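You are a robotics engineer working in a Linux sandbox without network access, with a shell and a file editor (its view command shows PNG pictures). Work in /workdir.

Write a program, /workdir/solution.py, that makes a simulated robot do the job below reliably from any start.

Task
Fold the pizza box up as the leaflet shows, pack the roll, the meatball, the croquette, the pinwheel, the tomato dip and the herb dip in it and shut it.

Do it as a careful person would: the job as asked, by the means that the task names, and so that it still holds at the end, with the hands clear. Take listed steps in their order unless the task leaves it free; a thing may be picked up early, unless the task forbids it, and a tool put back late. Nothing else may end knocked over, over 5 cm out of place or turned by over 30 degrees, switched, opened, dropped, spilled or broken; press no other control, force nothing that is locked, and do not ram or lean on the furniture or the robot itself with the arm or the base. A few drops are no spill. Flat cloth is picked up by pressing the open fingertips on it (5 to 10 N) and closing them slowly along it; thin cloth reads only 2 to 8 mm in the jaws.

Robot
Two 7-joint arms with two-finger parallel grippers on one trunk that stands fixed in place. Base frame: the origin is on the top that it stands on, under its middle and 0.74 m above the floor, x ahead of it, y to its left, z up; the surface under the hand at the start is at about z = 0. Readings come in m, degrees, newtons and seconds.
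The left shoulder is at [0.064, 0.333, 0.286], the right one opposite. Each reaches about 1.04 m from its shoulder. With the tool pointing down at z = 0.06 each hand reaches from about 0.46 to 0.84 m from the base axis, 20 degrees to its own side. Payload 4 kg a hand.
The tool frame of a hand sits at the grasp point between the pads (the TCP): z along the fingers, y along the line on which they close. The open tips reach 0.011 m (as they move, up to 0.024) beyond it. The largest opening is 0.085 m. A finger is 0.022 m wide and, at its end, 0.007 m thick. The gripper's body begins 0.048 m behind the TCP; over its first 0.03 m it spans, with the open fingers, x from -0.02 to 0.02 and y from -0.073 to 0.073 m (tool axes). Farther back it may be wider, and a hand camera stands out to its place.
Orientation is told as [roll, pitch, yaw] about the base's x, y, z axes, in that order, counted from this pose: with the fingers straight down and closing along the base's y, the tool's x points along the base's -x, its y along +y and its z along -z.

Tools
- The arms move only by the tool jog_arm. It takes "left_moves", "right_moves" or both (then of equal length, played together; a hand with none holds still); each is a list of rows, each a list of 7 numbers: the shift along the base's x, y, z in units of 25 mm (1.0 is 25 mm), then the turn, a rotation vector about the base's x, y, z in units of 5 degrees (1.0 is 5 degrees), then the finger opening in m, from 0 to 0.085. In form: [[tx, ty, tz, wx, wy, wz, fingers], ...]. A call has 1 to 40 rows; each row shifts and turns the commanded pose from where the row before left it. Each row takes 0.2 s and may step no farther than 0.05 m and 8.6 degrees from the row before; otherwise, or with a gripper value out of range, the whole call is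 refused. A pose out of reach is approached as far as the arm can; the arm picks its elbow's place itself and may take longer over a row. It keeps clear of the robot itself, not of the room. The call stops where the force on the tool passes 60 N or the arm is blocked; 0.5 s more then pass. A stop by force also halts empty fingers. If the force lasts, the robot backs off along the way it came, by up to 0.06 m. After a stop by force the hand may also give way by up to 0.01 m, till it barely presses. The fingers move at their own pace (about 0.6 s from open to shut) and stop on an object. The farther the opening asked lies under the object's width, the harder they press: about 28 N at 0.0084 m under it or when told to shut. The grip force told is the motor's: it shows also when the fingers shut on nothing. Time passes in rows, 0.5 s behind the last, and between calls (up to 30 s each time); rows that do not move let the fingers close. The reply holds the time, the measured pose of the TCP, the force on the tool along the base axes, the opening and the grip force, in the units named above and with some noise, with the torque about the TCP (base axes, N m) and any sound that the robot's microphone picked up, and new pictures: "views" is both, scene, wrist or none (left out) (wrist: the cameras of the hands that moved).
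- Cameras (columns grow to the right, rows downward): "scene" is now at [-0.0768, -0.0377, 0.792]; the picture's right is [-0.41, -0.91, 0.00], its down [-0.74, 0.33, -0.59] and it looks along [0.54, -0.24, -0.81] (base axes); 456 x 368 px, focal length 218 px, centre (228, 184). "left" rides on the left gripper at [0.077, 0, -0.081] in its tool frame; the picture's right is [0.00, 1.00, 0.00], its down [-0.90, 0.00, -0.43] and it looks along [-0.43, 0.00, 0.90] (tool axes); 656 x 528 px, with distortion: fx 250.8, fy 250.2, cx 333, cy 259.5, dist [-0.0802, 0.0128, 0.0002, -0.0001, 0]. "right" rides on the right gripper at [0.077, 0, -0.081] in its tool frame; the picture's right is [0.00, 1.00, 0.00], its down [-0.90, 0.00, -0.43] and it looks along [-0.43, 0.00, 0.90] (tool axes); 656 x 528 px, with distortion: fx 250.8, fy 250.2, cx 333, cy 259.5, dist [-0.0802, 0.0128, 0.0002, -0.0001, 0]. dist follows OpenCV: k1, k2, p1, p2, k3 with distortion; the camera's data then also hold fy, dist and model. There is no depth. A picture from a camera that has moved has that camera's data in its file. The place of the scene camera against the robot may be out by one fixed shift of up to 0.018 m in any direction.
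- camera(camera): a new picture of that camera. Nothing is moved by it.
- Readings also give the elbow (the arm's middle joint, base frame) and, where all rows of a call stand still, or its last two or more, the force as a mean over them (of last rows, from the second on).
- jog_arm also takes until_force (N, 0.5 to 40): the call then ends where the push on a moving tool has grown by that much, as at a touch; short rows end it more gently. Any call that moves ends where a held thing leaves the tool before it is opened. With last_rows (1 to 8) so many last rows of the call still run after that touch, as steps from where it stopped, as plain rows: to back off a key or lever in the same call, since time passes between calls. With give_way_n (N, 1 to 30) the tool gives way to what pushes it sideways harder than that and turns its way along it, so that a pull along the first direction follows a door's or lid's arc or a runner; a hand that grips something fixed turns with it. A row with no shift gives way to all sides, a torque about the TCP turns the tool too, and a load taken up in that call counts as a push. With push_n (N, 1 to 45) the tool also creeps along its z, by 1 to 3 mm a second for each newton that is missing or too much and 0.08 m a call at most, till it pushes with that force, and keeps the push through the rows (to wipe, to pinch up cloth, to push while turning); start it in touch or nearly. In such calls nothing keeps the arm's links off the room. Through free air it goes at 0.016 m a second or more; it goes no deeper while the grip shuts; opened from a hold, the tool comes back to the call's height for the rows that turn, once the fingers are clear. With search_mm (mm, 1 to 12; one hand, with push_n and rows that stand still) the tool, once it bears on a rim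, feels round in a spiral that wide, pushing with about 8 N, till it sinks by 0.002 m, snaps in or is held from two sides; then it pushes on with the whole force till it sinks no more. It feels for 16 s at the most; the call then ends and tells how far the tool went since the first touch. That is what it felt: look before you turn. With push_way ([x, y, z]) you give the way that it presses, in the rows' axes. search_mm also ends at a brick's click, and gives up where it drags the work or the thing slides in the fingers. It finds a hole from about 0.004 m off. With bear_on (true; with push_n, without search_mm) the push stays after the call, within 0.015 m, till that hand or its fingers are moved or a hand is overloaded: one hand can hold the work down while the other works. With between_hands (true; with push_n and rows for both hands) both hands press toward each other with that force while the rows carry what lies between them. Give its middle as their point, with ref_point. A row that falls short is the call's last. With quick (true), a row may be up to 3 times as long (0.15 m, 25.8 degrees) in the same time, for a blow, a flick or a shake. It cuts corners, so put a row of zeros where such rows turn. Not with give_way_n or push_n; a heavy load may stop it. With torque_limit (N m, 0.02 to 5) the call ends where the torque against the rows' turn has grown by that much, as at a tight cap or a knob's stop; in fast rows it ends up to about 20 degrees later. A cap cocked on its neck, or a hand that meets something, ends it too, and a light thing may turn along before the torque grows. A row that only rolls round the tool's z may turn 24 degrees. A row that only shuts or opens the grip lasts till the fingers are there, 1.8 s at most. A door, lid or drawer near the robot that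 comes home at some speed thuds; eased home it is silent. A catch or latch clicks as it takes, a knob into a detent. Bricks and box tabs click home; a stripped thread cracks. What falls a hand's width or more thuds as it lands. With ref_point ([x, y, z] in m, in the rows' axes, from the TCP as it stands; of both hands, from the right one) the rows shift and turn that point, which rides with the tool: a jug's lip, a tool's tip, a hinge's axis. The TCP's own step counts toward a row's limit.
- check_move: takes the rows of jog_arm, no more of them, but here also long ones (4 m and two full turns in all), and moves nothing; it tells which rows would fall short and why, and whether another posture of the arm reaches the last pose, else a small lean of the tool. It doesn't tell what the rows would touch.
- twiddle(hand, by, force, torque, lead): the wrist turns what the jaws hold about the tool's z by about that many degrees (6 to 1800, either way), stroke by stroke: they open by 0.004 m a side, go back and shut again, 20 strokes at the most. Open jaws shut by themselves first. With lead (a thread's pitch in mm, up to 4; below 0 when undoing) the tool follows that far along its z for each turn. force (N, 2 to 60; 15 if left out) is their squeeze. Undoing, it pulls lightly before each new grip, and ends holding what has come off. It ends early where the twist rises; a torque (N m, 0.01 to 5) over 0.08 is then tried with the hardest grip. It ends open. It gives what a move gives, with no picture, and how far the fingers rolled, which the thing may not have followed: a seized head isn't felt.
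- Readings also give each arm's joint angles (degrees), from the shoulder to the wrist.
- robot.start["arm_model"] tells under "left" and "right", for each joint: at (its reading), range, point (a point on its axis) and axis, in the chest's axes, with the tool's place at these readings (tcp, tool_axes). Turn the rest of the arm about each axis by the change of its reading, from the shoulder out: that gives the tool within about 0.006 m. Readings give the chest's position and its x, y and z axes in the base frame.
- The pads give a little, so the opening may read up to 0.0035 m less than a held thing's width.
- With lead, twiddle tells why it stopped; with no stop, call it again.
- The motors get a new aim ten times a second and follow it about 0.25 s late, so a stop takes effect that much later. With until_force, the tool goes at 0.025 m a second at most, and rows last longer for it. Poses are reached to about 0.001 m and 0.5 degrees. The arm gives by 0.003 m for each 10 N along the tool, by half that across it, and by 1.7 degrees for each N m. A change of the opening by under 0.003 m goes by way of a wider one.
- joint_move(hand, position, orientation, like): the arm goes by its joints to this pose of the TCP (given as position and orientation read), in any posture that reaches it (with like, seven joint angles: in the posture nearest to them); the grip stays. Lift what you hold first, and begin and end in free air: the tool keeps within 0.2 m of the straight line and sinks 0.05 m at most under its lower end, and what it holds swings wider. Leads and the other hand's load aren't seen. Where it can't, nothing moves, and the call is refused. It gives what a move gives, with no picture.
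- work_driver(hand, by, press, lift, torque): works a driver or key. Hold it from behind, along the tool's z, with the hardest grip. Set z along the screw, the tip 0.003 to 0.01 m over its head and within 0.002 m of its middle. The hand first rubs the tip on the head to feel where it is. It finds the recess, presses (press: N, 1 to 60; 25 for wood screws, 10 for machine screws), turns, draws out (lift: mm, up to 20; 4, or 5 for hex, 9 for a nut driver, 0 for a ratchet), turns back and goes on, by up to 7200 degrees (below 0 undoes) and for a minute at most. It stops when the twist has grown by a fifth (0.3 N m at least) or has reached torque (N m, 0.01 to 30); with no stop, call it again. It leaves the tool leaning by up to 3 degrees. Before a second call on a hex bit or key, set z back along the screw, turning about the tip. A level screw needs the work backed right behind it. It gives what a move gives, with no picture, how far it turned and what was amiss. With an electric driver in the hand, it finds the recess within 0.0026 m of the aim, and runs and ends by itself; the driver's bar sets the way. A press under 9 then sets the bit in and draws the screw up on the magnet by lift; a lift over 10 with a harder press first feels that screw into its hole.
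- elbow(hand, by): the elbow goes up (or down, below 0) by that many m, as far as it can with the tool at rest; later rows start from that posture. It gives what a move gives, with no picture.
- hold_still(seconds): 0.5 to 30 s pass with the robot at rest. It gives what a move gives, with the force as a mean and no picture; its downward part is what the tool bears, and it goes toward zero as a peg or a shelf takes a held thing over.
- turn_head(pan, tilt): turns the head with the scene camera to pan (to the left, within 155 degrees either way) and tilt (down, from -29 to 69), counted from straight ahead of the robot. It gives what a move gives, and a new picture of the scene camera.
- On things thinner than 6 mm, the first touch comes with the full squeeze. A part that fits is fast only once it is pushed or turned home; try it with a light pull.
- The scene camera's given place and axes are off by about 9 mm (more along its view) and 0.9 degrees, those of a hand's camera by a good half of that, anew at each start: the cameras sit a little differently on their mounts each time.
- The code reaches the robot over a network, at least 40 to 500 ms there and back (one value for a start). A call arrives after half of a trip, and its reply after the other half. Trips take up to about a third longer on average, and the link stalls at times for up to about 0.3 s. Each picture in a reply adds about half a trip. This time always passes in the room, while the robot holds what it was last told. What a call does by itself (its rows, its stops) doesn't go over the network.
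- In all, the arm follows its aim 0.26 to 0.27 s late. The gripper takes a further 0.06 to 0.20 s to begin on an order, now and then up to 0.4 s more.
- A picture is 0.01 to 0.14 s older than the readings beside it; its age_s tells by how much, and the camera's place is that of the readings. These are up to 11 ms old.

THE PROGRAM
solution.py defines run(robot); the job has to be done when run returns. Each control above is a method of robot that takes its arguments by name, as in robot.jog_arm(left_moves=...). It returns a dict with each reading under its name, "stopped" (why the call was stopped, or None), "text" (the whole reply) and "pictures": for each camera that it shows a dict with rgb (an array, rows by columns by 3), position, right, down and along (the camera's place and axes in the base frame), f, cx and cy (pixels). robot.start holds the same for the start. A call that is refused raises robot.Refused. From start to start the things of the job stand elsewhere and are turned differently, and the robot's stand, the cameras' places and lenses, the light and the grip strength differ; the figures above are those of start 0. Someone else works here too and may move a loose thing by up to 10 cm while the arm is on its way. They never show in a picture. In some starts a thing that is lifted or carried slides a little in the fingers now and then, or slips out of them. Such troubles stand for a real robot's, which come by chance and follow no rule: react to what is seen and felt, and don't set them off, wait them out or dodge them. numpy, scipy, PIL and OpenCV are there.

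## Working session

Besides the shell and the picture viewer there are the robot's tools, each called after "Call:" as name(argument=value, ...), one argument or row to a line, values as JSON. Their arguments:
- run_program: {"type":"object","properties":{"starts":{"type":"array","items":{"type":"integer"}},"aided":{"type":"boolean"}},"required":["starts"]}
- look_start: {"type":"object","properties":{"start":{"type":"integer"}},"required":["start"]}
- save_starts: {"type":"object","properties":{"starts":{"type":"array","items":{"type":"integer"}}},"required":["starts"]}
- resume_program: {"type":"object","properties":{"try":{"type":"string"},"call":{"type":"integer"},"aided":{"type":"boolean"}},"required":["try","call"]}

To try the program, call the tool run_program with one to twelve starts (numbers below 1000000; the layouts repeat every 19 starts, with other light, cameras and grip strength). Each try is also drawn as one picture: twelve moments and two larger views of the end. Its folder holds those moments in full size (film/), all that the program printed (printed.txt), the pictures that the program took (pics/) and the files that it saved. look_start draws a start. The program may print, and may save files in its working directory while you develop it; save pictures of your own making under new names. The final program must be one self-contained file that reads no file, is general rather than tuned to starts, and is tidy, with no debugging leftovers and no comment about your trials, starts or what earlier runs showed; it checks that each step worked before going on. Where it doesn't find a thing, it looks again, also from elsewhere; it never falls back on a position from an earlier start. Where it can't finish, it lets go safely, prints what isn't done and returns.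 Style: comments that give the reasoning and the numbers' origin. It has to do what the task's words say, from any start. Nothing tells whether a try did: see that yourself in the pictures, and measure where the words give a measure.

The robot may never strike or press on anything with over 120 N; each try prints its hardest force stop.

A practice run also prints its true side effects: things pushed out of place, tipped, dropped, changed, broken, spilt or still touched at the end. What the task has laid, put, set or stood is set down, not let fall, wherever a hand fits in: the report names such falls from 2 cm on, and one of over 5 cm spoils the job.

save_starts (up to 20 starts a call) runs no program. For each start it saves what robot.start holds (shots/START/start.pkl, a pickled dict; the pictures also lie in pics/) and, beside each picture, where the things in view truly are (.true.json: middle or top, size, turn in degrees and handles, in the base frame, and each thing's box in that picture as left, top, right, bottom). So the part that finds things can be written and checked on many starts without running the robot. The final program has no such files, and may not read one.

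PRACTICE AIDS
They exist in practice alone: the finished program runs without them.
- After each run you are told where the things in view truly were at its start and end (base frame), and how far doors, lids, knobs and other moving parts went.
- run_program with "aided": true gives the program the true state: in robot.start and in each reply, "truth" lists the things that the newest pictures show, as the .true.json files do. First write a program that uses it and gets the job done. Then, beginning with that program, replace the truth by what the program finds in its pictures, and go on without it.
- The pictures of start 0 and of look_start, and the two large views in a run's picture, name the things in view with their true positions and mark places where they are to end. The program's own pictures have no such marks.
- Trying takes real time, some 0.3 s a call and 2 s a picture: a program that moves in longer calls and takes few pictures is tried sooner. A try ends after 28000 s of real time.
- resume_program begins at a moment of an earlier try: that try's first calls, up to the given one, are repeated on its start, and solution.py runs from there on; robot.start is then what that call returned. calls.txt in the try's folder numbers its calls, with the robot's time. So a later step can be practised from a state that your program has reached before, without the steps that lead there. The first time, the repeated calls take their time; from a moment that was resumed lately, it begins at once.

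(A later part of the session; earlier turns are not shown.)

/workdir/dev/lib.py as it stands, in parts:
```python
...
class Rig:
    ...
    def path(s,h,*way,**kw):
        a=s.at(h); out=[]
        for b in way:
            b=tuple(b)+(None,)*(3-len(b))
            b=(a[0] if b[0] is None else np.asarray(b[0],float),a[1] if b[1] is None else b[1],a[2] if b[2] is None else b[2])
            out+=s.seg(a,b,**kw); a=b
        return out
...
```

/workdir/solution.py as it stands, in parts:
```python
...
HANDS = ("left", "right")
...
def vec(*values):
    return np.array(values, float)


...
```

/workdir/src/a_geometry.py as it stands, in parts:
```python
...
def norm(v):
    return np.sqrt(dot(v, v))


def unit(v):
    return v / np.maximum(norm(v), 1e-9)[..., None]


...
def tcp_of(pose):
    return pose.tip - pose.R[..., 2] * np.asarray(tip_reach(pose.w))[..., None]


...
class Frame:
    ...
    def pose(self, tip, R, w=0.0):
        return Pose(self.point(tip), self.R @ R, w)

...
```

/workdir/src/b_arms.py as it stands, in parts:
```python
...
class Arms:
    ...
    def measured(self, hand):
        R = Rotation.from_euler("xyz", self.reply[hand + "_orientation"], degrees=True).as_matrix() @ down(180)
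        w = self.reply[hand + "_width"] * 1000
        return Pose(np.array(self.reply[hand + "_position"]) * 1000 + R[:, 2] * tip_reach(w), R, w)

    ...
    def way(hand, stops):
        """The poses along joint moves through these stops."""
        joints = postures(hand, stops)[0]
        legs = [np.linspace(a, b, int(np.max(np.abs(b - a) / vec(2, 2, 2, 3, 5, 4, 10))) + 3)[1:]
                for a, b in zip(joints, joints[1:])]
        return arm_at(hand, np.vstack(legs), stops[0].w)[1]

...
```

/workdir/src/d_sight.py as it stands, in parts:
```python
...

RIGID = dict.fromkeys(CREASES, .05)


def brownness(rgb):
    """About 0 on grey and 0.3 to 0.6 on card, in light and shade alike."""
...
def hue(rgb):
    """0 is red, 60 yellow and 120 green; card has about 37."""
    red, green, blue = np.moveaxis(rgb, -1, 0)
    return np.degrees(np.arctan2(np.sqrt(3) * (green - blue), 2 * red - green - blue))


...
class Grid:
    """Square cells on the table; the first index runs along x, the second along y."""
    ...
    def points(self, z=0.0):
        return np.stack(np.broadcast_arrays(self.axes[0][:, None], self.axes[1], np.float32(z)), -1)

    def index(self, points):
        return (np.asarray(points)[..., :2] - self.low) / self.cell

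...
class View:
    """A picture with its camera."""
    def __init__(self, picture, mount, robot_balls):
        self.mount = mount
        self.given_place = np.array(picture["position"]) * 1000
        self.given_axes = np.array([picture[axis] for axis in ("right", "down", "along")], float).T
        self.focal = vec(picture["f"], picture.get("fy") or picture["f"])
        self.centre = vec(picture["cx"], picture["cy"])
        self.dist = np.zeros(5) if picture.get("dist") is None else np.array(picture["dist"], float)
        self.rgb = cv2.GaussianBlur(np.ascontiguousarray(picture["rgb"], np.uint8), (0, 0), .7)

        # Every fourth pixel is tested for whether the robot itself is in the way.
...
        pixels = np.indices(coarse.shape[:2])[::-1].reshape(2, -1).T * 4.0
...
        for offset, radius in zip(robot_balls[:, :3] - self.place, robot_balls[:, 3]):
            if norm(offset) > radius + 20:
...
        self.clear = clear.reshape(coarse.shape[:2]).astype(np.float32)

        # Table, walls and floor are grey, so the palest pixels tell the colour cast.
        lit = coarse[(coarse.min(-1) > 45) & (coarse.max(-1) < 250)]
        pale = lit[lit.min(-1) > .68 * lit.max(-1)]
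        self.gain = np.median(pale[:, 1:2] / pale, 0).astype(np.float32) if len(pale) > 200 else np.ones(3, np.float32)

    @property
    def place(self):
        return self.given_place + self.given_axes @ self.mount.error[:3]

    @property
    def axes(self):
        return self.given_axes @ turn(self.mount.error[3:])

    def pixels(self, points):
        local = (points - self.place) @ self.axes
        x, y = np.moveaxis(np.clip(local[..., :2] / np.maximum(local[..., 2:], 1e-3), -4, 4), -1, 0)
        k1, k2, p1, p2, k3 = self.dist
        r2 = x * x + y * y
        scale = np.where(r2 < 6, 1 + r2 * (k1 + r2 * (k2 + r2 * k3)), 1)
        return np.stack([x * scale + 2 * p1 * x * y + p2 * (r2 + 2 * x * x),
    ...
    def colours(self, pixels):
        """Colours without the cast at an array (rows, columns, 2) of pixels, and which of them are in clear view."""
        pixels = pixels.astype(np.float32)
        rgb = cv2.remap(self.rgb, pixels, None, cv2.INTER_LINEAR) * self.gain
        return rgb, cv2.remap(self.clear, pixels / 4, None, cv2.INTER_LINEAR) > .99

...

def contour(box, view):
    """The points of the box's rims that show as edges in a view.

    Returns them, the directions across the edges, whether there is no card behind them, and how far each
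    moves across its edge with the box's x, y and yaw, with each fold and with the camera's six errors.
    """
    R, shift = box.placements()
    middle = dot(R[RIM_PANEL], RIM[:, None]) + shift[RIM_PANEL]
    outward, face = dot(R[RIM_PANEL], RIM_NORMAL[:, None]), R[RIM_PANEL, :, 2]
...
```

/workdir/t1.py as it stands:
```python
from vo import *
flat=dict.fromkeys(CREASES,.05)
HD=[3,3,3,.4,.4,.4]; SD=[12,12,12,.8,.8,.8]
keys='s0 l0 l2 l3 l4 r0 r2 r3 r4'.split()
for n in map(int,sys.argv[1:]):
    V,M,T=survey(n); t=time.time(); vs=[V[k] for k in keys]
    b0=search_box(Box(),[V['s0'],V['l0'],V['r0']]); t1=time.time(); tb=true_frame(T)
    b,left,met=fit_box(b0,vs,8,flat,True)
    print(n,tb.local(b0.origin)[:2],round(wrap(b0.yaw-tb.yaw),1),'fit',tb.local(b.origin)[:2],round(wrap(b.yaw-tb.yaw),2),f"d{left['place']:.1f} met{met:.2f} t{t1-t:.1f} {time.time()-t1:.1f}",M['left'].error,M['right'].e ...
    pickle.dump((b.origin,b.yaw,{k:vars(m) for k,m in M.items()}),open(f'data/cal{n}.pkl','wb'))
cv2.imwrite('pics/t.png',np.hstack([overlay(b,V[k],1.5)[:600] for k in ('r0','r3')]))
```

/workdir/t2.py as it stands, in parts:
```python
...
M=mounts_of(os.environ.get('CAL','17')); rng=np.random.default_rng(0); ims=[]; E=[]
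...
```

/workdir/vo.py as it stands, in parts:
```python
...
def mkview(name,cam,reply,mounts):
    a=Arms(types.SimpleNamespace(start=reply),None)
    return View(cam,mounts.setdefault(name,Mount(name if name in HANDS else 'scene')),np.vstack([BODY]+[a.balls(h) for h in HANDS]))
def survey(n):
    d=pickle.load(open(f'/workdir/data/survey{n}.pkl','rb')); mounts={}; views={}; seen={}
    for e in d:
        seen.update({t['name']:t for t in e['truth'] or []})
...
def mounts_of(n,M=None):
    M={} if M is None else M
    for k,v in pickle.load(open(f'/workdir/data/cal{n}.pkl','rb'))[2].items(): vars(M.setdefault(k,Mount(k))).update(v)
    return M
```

View /workdir/pics/t.png

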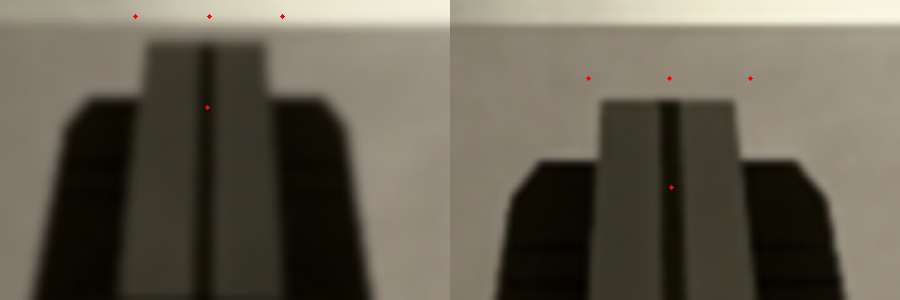

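```bash
cd /workdir
python3 - <<'P'
s=open('src/d_sight.py').read()
i=s.index('def contour')
s=s[:i]+'''def sight_fingertips(views, pose):
    """Correct a hand camera's mount by where it shows its own shut fingertips; `pose` goes with the last view.

    Things far away cannot tell a shift of the camera from a turn, but together with this near mark they can.
    """
    view, mount = views[-1], views[-1].mount
    mark = pose.tip + 8.5 * pose.R[:, 0]
    column, row = view.pixels(mark).astype(int)
    # The background changes from view to view, and the dark fingers stay.
    light = np.max([v.rgb[row - 25:row + 45, column - 60:column + 60].mean(-1) for v in views], 0)
    middle = np.nonzero(light[-8:] < .45 * np.median(light[:8]))[1].mean()
    profile = light[:50, int(middle) - 7:int(middle) + 9].mean(1)
    fall = -np.gradient(profile)
    fall = np.maximum(fall - .6 * fall.max(), 0)
    seen = vec(column - 60 + middle, row - 25 + fall @ np.arange(len(fall)) / fall.sum())
    across = view.axes.T[:2]
    slopes = np.c_[-across @ view.axes, -np.radians(np.cross(mark - view.place, across) @ view.axes)]
    gain = mount.covariance @ slopes.T @ np.linalg.inv(slopes @ mount.covariance @ slopes.T + np.eye(2) * .2 ** 2)
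    mount.error = mount.error + gain @ ((seen - view.pixels(mark)) / view.focal * ((mark - view.place) @ view.axes[:, 2]))
    mount.covariance = mount.covariance - gain @ slopes @ mount.covariance


'''+s[i:]
open('src/d_sight.py','w').write(s)
s=open('vo.py').read().replace("    return View(cam,","    v=View(cam,").replace("for h in HANDS]))\n","for h in HANDS]))\n    v.pose=a.measured(name) if name in HANDS else None\n    return v\n")
open('vo.py','w').write(s)
s=open('t1.py').read().replace("    b0=search","    for h in 'lr': sight_fingertips([V[k] for k in keys if k[0]==h],V[h+'4'].pose)\n    b0=search").replace(",np.diag(M['right'].covariance)**.5","")
open('t1.py','w').write(s)
P
python3 t1.py $(seq 0 18) | sed 's/ \[.*fit//; s/d0.*t0.[0-9] 0.[0-9]//'; python3 - <<'P'
import pickle,numpy as np
E=np.array([pickle.load(open(f'/workdir/data/cal{n}.pkl','rb'))[2][h]['error'] for n in range(19) for h in('left','right')]); print(E.mean(0).round(2),E.std(0).round(2))
P
```

```text
0 [-0.1  0.6] 0.02  [-4.7  3.9  2.4  0.2  0.5 -0. ] [-1.   8.6 -9.9  0.1  0.3  0.3]
1 [0.1 0.5] 0.11  [ 3.1  3.9 -7.8  0.1  0.1 -0.2] [-1.8  2.3 -3.9  0.1  0.2 -0.2]
2 [0.9 0.2] -0.29  [ 4.5 -1.1  3.2  0.1  0.1 -0.2] [ 0.4  0.4  3.7 -0.1  0.   0.4]
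3 [ 0.1 -0.4] -0.2  [ 2.7 -1.7  2.3  0.1  0.5  0.2] [-0.4  2.9  4.   0.  -0.1 -0.1]
4 [-0.4 -0.2] 0.11  [ 1.7 -7.8  7.2 -0.1 -0.  -0.3] [ 7.2 -0.9  2.9 -0.1  0.6 -0.2]
5 [0.8 0. ] -0.14  [ 2.7 -2.1 -5.4  0.3 -0.5  0.3] [-1.3  1.9 -3.9  0.2  0.  -0.2]
6 [0.1 1.9] -0.35  [-4.7 -0.5  3.4  0.  -0.2 -0. ] [-0.7  0.5 -5.1 -0.   0.3  0.9]
7 [ 0.2 -0.8] -0.05  [ 2.3  3.9 -2.3  0.1 -0.2  0.2] [ 3.7 -0.7  2.8 -0.3  0.3  0.4]
8 [-0.5 -0.2] -0.03  [-3.7 -4.5  5.6 -0.2  0.4  0. ] [-5.2  3.7  1.  -0.4  0.4  0.2]
9 [ 0.  -0.6] 0.14  [-7.6  6.1  0.4  0.2  0.5 -0.1] [-1.6 -1.6 -1.6  0.7  0.3 -0.1]
10 [0.  0.4] -0.21  [-0.5  0.6  2.8 -0.5  0.5 -0.6] [-6.7  1.9  4.2 -0.3  0.7 -0.4]
11 [0.2 0.2] -0.05  [ 4.5  3.5  4.8  0.2 -0.3 -0.2] [ 0.5  6.3 -0.8 -0.1 -0.2 -0.4]
12 [0.  0.9] 0.28  [ 4.  -0.2 -0.6  0.4  0.1 -0.6] [ -1.2 -13.4  20.4  -0.8  -0.1  -0.2]
13 [ 0.  -0.7] -0.2  [ -4.7  -3.1 -15.    0.4   0.2  -0.4] [-3.9  5.7 -6.2  0.2  0.4 -0.6]
14 [-0.1  0.1] -0.18  [-2.8 -2.4  6.2 -0.6  0.5  0.2] [ -1.8   2.3 -10.1  -0.3  -0.4  -0.5]
15 [-0.   0.3] -0.04  [ 1.9 -0.2  1.5 -0.3 -0.  -0.2] [-0.6 -4.2 10.1 -0.3  0.1  0.4]
16 [ 0.9 -0.5] -0.14  [-2.  -0.2 -3.9 -0.6  0.1 -0.4] [  0.5   3.  -10.3  -0.3   0.4   0.2]
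17 [-0.3  0.4] -0.1  [ 2.5  1.9  3.9  0.1 -0.3  0.1] [-2.1 -3.8 12.7 -0.4  0.8  0. ]
18 [-0.1  0.3] 0.05  [ 1.9 -0.8 -0.2 -0.3 -0.3  0.4] [-5.   8.5  3.9  0.6 -0.5  0.2]
[-0.53  0.59  0.6  -0.06  0.13 -0.04] [3.4  4.21 6.67 0.33 0.33 0.33]
```

```bash
cd /workdir && python3 - <<'P'
s=open('src/d_sight.py').read()
i=s.index('def sight_fingertips'); k=s.index('def contour')
s=s[:i]+'''def sight_fingertips(views):
    """Correct a hand camera's mount by where its pictures show the shut fingertips.

    Things far away cannot tell a shift of the camera from a turn, but together with this near mark they can.
    """
    view, mount = views[0], views[0].mount
    expected = view.pixels(view.given_place + view.given_axes @ FINGERTIPS)
    column, row = expected.astype(int)
    # The background changes from view to view, and the dark fingers stay.
    light = np.max([v.rgb[row - 30:row + 50, column - 65:column + 65].mean(-1) for v in views], 0)
    middle = np.nonzero(light[-8:] < .5 * np.median(light[:8]))[1].mean()
    fall = -np.gradient(light[:60, int(middle) - 7:int(middle) + 9].mean(1))
    fall = np.maximum(fall - .6 * fall.max(), 0)
    seen = vec(column - 65 + middle, row - 30 + fall @ np.arange(len(fall)) / fall.sum())
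    slopes = -np.c_[[X, Y], np.radians(np.cross(FINGERTIPS, [X, Y]))]
    gain = mount.covariance @ slopes.T @ np.linalg.inv(slopes @ mount.covariance @ slopes.T + np.eye(2) * .05 ** 2)
    mount.error = mount.error + gain @ ((seen - expected) / view.focal * FINGERTIPS[2])
    mount.covariance = mount.covariance - gain @ slopes @ mount.covariance


'''+s[k:]
s=s.replace("RIGID = dict.fromkeys(CREASES, .05)\n","""RIGID = dict.fromkeys(CREASES, .05)
# The near edge of the shut fingertips, (8.5, 0, 24.2) in the tool's axes, in the axes of the hand's camera.
FINGERTIPS = vec(0, 16.6, 124.4)
""")
open('src/d_sight.py','w').write(s)
s=open('t1.py').read().replace(",V[h+'4'].pose","")
open('t1.py','w').write(s)
P
python3 - <<'P'
import sys; sys.path.insert(0,'/workdir')
from vo import *
L=[]
for n in range(19):
    s=pickle.load(open(f'shots/{n}/start.pkl','rb'))
    for h in HANDS:
        v=mkview(h,s['pictures'][h],s,{}); L.append(np.r_[(tcp_of(v.pose)+v.pose.R@vec(8.5,0,24.2)-v.given_place)@v.given_axes,v.focal,v.centre])
print(np.mean(L,0),np.std(L,0))
P
python3 t1.py $(seq 0 18) | sed 's/ \[.*fit//; s/d0.*t0.[0-9] 0.[0-9]//' | grep -E '^(6|12|17) '; python3 - <<'P'
import pickle,numpy as np
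E=np.array([pickle.load(open(f'/workdir/data/cal{n}.pkl','rb'))[2][h]['error'] for n in range(19) for h in('left','right')]); print(E.mean(0).round(2),E.std(0).round(2))
P
```

```text
[ -0.1  16.6 124.  250.8 250.2 333.  259.5] [0.3 0.6 0.6 0.  0.  0.  0. ]
6 [0.1 1.7] -0.32  [-5.5  0.3  3.7  0.1 -0.2 -0.1] [-0.1 -0.1 -5.2 -0.1  0.3  0.9]
12 [0.1 0.9] 0.29  [ 3.9 -0.9 -0.7  0.3  0.1 -0.6] [ -1.6 -14.2  20.4  -0.9  -0.1  -0.2]
17 [-0.3  0.3] -0.09  [ 2.5  3.1  4.4  0.3 -0.3  0. ] [-2.1 -4.3 12.6 -0.5  0.8  0. ]
[-0.68  0.37  0.56 -0.08  0.15 -0.04] [3.72 4.1  6.64 0.32 0.34 0.32]
```

```bash
cd /workdir && python3 - <<'P'
s=open('src/d_sight.py').read()
i=s.index('    light = np.max([v.rgb'); k=s.index('    fall = np.maximum')
s=s[:i]+'''    light = np.array([v.rgb[row - 30:row + 50, column - 65:column + 65].mean(-1) for v in views])
    middle = np.nonzero(np.median(light[:, -8:], 0) < .5 * np.median(light[:, :8]))[1].mean()
    fall = np.percentile(-np.gradient(np.log(light[:, :60, int(middle) - 7:int(middle) + 9].mean(2) + 20), axis=1), 25, 0)
'''+s[k:]
s=s.replace("16.6, 124.4","16.6, 124")
open('src/d_sight.py','w').write(s)
P
python3 t1.py $(seq 0 18) | sed 's/ \[.*fit//; s/d0.*t0.[0-9] 0.[0-9]//' | grep -E '^(6|12|17) '; python3 - <<'P'
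import pickle,numpy as np
E=np.array([pickle.load(open(f'/workdir/data/cal{n}.pkl','rb'))[2][h]['error'] for n in range(19) for h in('left','right')]); print(E.mean(0).round(2),E.std(0).round(2))
P
cat > t7.py <<'E'
from vo import *
names=['roll','meatball','croquette','pinwheel','tomato dip','herb dip']; S={k:[] for k in names+['card']}; ims=[]
for n in range(19):
    V,M,T=survey(n); mounts_of(n,M)
    for k in S:
        t=T['pizza box' if k=='card' else k]; c=np.array(t['centre'])*1000; z=30 if 'dip' in k else c[2]+5
        g=Grid(c-10,c+10.1,2)
        for q,v in V.items():
            rgb,cl=v.colours(v.pixels(g.points(z)))
            if cl.all() and norm((v.place-c)[:2])<v.place[2]: m=np.median(rgb.reshape(-1,3),0); S[k].append((hue(m),100*(m.max()-m.min())/(m.max()+m.min()+12),m.max()))
    c=np.array(T['baking tray']['centre'])*1000; g=Grid(c-105,c+105,1.4)
    best=max(V.values(),key=lambda v:v.colours(v.pixels(g.points(15)))[1].mean()-norm(v.place-c)/1500)
    ims.append(best.colours(best.pixels(g.points(15)))[0].clip(0,255).astype(np.uint8)[:,:,::-1])
for k in S: print(k,len(S[k]),*np.percentile(S[k],[1,50,99],0).T.round())
ims.append(ims[0]*0); cv2.imwrite('pics/t.png',np.vstack([np.hstack(ims[:10]),np.hstack(ims[10:])]))
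E
python3 t7.py
```

```text
6 [0.1 1.7] -0.31  [-5.5  0.2  3.7  0.1 -0.2 -0.1] [ 0.  -0.4 -5.2 -0.1  0.3  0.9]
12 [0.1 0.9] 0.29  [ 3.7 -0.8 -0.6  0.3  0.2 -0.6] [ -1.4 -14.4  20.4  -0.9  -0.1  -0.2]
17 [-0.4  0.3] -0.08  [ 2.2  2.9  4.1  0.3 -0.3  0. ] [-1.7 -4.3 12.6 -0.5  0.8  0. ]
[-0.58 -0.44  0.43 -0.16  0.15 -0.05] [3.52 5.01 6.92 0.53 0.34 0.32]Traceback (most recent call last):
  File "/workdir/t7.py", line 11, in <module>
    c=np.array(T['baking tray']['centre'])*1000; g=Grid(c-105,c+105,1.4)
               ~^^^^^^^^^^^^^^^
KeyError: 'baking tray'
```

View /workdir/pics/t.png

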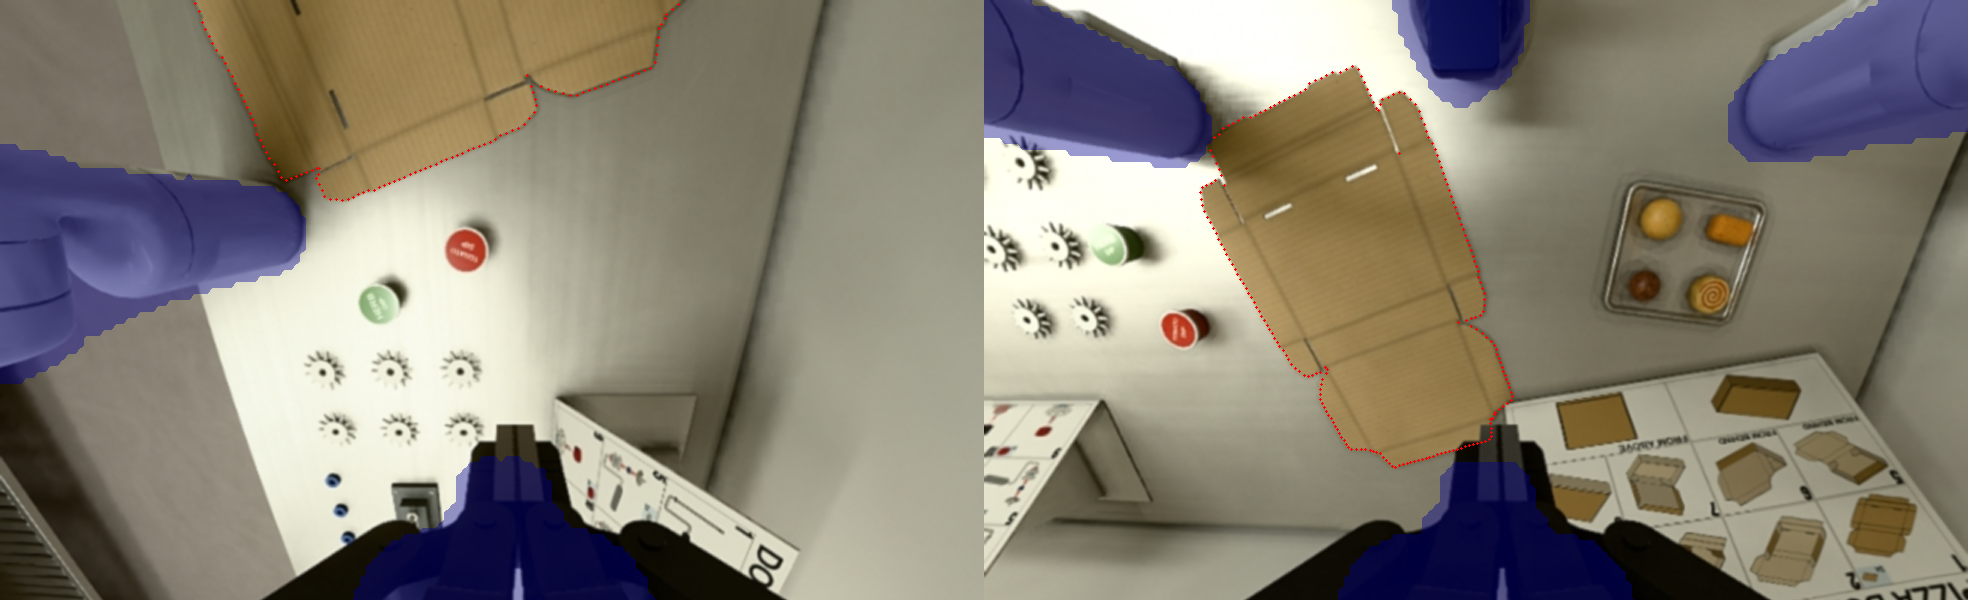

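```bash
cd /workdir && python3 - <<'P'
s=open('src/d_sight.py').read()
i=s.index('    expected = view.pixels(view.given'); k=s.index('    mount.covariance = mount.covariance - gain')
s=s[:i]+'''    column, row = (view.centre + view.focal * FINGERTIPS[:2] / FINGERTIPS[2]).astype(int) - (75, 45)
    # The background changes from view to view, and the dark fingers stay.
    light = np.array([v.rgb[row:row + 105, column:column + 150].mean(-1) for v in views])
    middle = np.nonzero(np.median(light[:, -8:], 0) < .45 * np.median(light[:, :8]))[1].mean()
    fall = np.median(-np.gradient(np.log(light[:, :90, int(middle) - 7:int(middle) + 9].mean(2) + 20), axis=1), 0)
    fall = np.maximum(fall - .6 * fall.max(), 0) * (np.abs(np.arange(len(fall)) - np.argmax(fall)) < 4)
    seen = (vec(column + middle, row + fall @ np.arange(len(fall)) / fall.sum()) - view.centre) / view.focal
    across = np.c_[np.eye(2), -seen]
    slopes = np.c_[across, np.radians(np.cross(FINGERTIPS, across))]
    gain = mount.covariance @ slopes.T @ np.linalg.inv(slopes @ mount.covariance @ slopes.T + np.eye(2) * .1 ** 2)
    mount.error = mount.error + gain @ (across @ FINGERTIPS - slopes @ mount.error)
'''+s[k:]
i=s.index('        # Every fourth pixel'); k=s.index('        # Table, walls and floor')
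s=s[:i]+s[k:]
s=s.replace("        self.mount = mount\n","        self.mount, self.robot_balls = mount, robot_balls\n")
s=s.replace("        lit = coarse[","        coarse = self.rgb[::4, ::4].astype(float)\n        lit = coarse[")
s=s.replace('''np.ones(3, np.float32)

''','''np.ones(3, np.float32)
        self.mask_robot()

    def mask_robot(self):
        """Note for every fourth pixel whether the robot itself is out of the way."""
        shape = self.rgb[::4, ::4].shape[:2]
        pixels = np.indices(shape)[::-1].reshape(2, -1).T * 4.0
        flat = cv2.undistortPoints(((pixels - self.centre) / self.focal)[:, None], np.eye(3), self.dist)[:, 0]
        rays = unit(np.c_[flat, np.ones(len(flat))]) @ self.axes.T
        clear = np.ones(len(rays), bool)
        for offset, radius in zip(self.robot_balls[:, :3] - self.place, self.robot_balls[:, 3]):
            if norm(offset) > radius + 25:
                clear &= rays @ offset < np.sqrt(offset @ offset - radius ** 2)
        self.clear = clear.reshape(shape).astype(np.float32)

''')
open('src/d_sight.py','w').write(s)
s=open('vo.py').read()+'''
def calibrated(n):
    V,M,T=survey(n); mounts_of(n,M); o,y,_=pickle.load(open(f'/workdir/data/cal{n}.pkl','rb'))
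    for v in V.values(): v.mask_robot()
    return V,Box(o,y),T
'''
open('vo.py','w').write(s)
s=open('t7.py').read().replace("np.array(T['baking tray']['centre'])*1000","np.mean([T[k]['centre'] for k in names[:4]],0)*1000").replace("V,M,T=survey(n); mounts_of(n,M)","V,B,T=calibrated(n)\n    for h in 'lr': v=V[h+'3']; c,r=v.pixels(v.given_place+v.given_axes@FINGERTIPS).round().astype(int); t=v.rgb[r-15:r+24,c-19:c+20,::-1].copy(); t[15,:4]=t[15,-4:]=t[:8,19]=(0,0,255); tips.append(t)").replace("ims=[]","ims=[]; tips=[]").replace("np.hstack(ims[10:])]","np.hstack(ims[10:]),cv2.resize(np.hstack(tips),(1500,39))]")
open('t7.py','w').write(s)
P
python3 t1.py $(seq 0 18) | sed 's/ \[.*fit//; s/d0.*t0.[0-9] 0.[0-9]//' | grep -E '^(6|12|17) '; python3 - <<'P'
import pickle,numpy as np
E=np.array([pickle.load(open(f'/workdir/data/cal{n}.pkl','rb'))[2][h]['error'] for n in range(19) for h in('left','right')]); print(E.mean(0).round(2),E.std(0).round(2))
P
python3 t7.py
```

```text
6 [0.  1.8] -0.3  [-5.7  0.7  3.7  0.2 -0.2 -0.1] [-0.7 -1.4 -5.5 -0.2  0.4  0.9]
12 [0.1 0.8] 0.26  [ 4.1 -0.9 -0.7  0.3  0.1 -0.6] [-1.  -8.2 21.  -0.4 -0.2 -0.2]
17 [-0.3  0.3] -0.06  [ 2.3  3.4  4.4  0.3 -0.3  0.1] [-1.7 -1.3 13.8 -0.1  0.7  0. ]
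[-0.04 -3.77  0.85 -0.5   0.09 -0.06] [3.1  9.69 6.67 1.13 0.37 0.31]
roll 50 [38. 40. 51.] [20. 43. 55.] [ 76. 153. 192.]
meatball 58 [-90.  25.  41.] [ 1. 53. 68.] [ 39.  71. 116.]
croquette 47 [33. 36. 62.] [13. 74. 81.] [ 65. 144. 186.]
pinwheel 50 [-54.  34.  50.] [ 9. 43. 53.] [ 55. 141. 186.]
tomato dip 162 [-24.   7.  10.] [ 4. 44. 61.] [113. 180. 227.]
herb dip 163 [-146.  105.  136.] [ 4. 21. 30.] [ 89. 152. 217.]
card 145 [36. 38. 41.] [20. 22. 28.] [101. 149. 188.]Traceback (most recent call last):
  File "/workdir/t7.py", line 16, in <module>
    ims.append(ims[0]*0); cv2.imwrite('pics/t.png',np.vstack([np.hstack(ims[:10]),np.hstack(ims[10:]),cv2.resize(np.hstack(tips),(1500,39))]))
                                                              ~~~~~~~~~^^^^^^^^^^
    return _nx.concatenate(arrs, 1, dtype=dtype, casting=casting)
           ~~~~~~~~~~~~~~~^^^^^^^^^^^^^^^^^^^^^^^^^^^^^^^^^^^^^^^
ValueError: all the input array dimensions except for the concatenation axis must match exactly, but along dimension 0, the array at index 0 has size 150 and the array at index 2 has size 151
```

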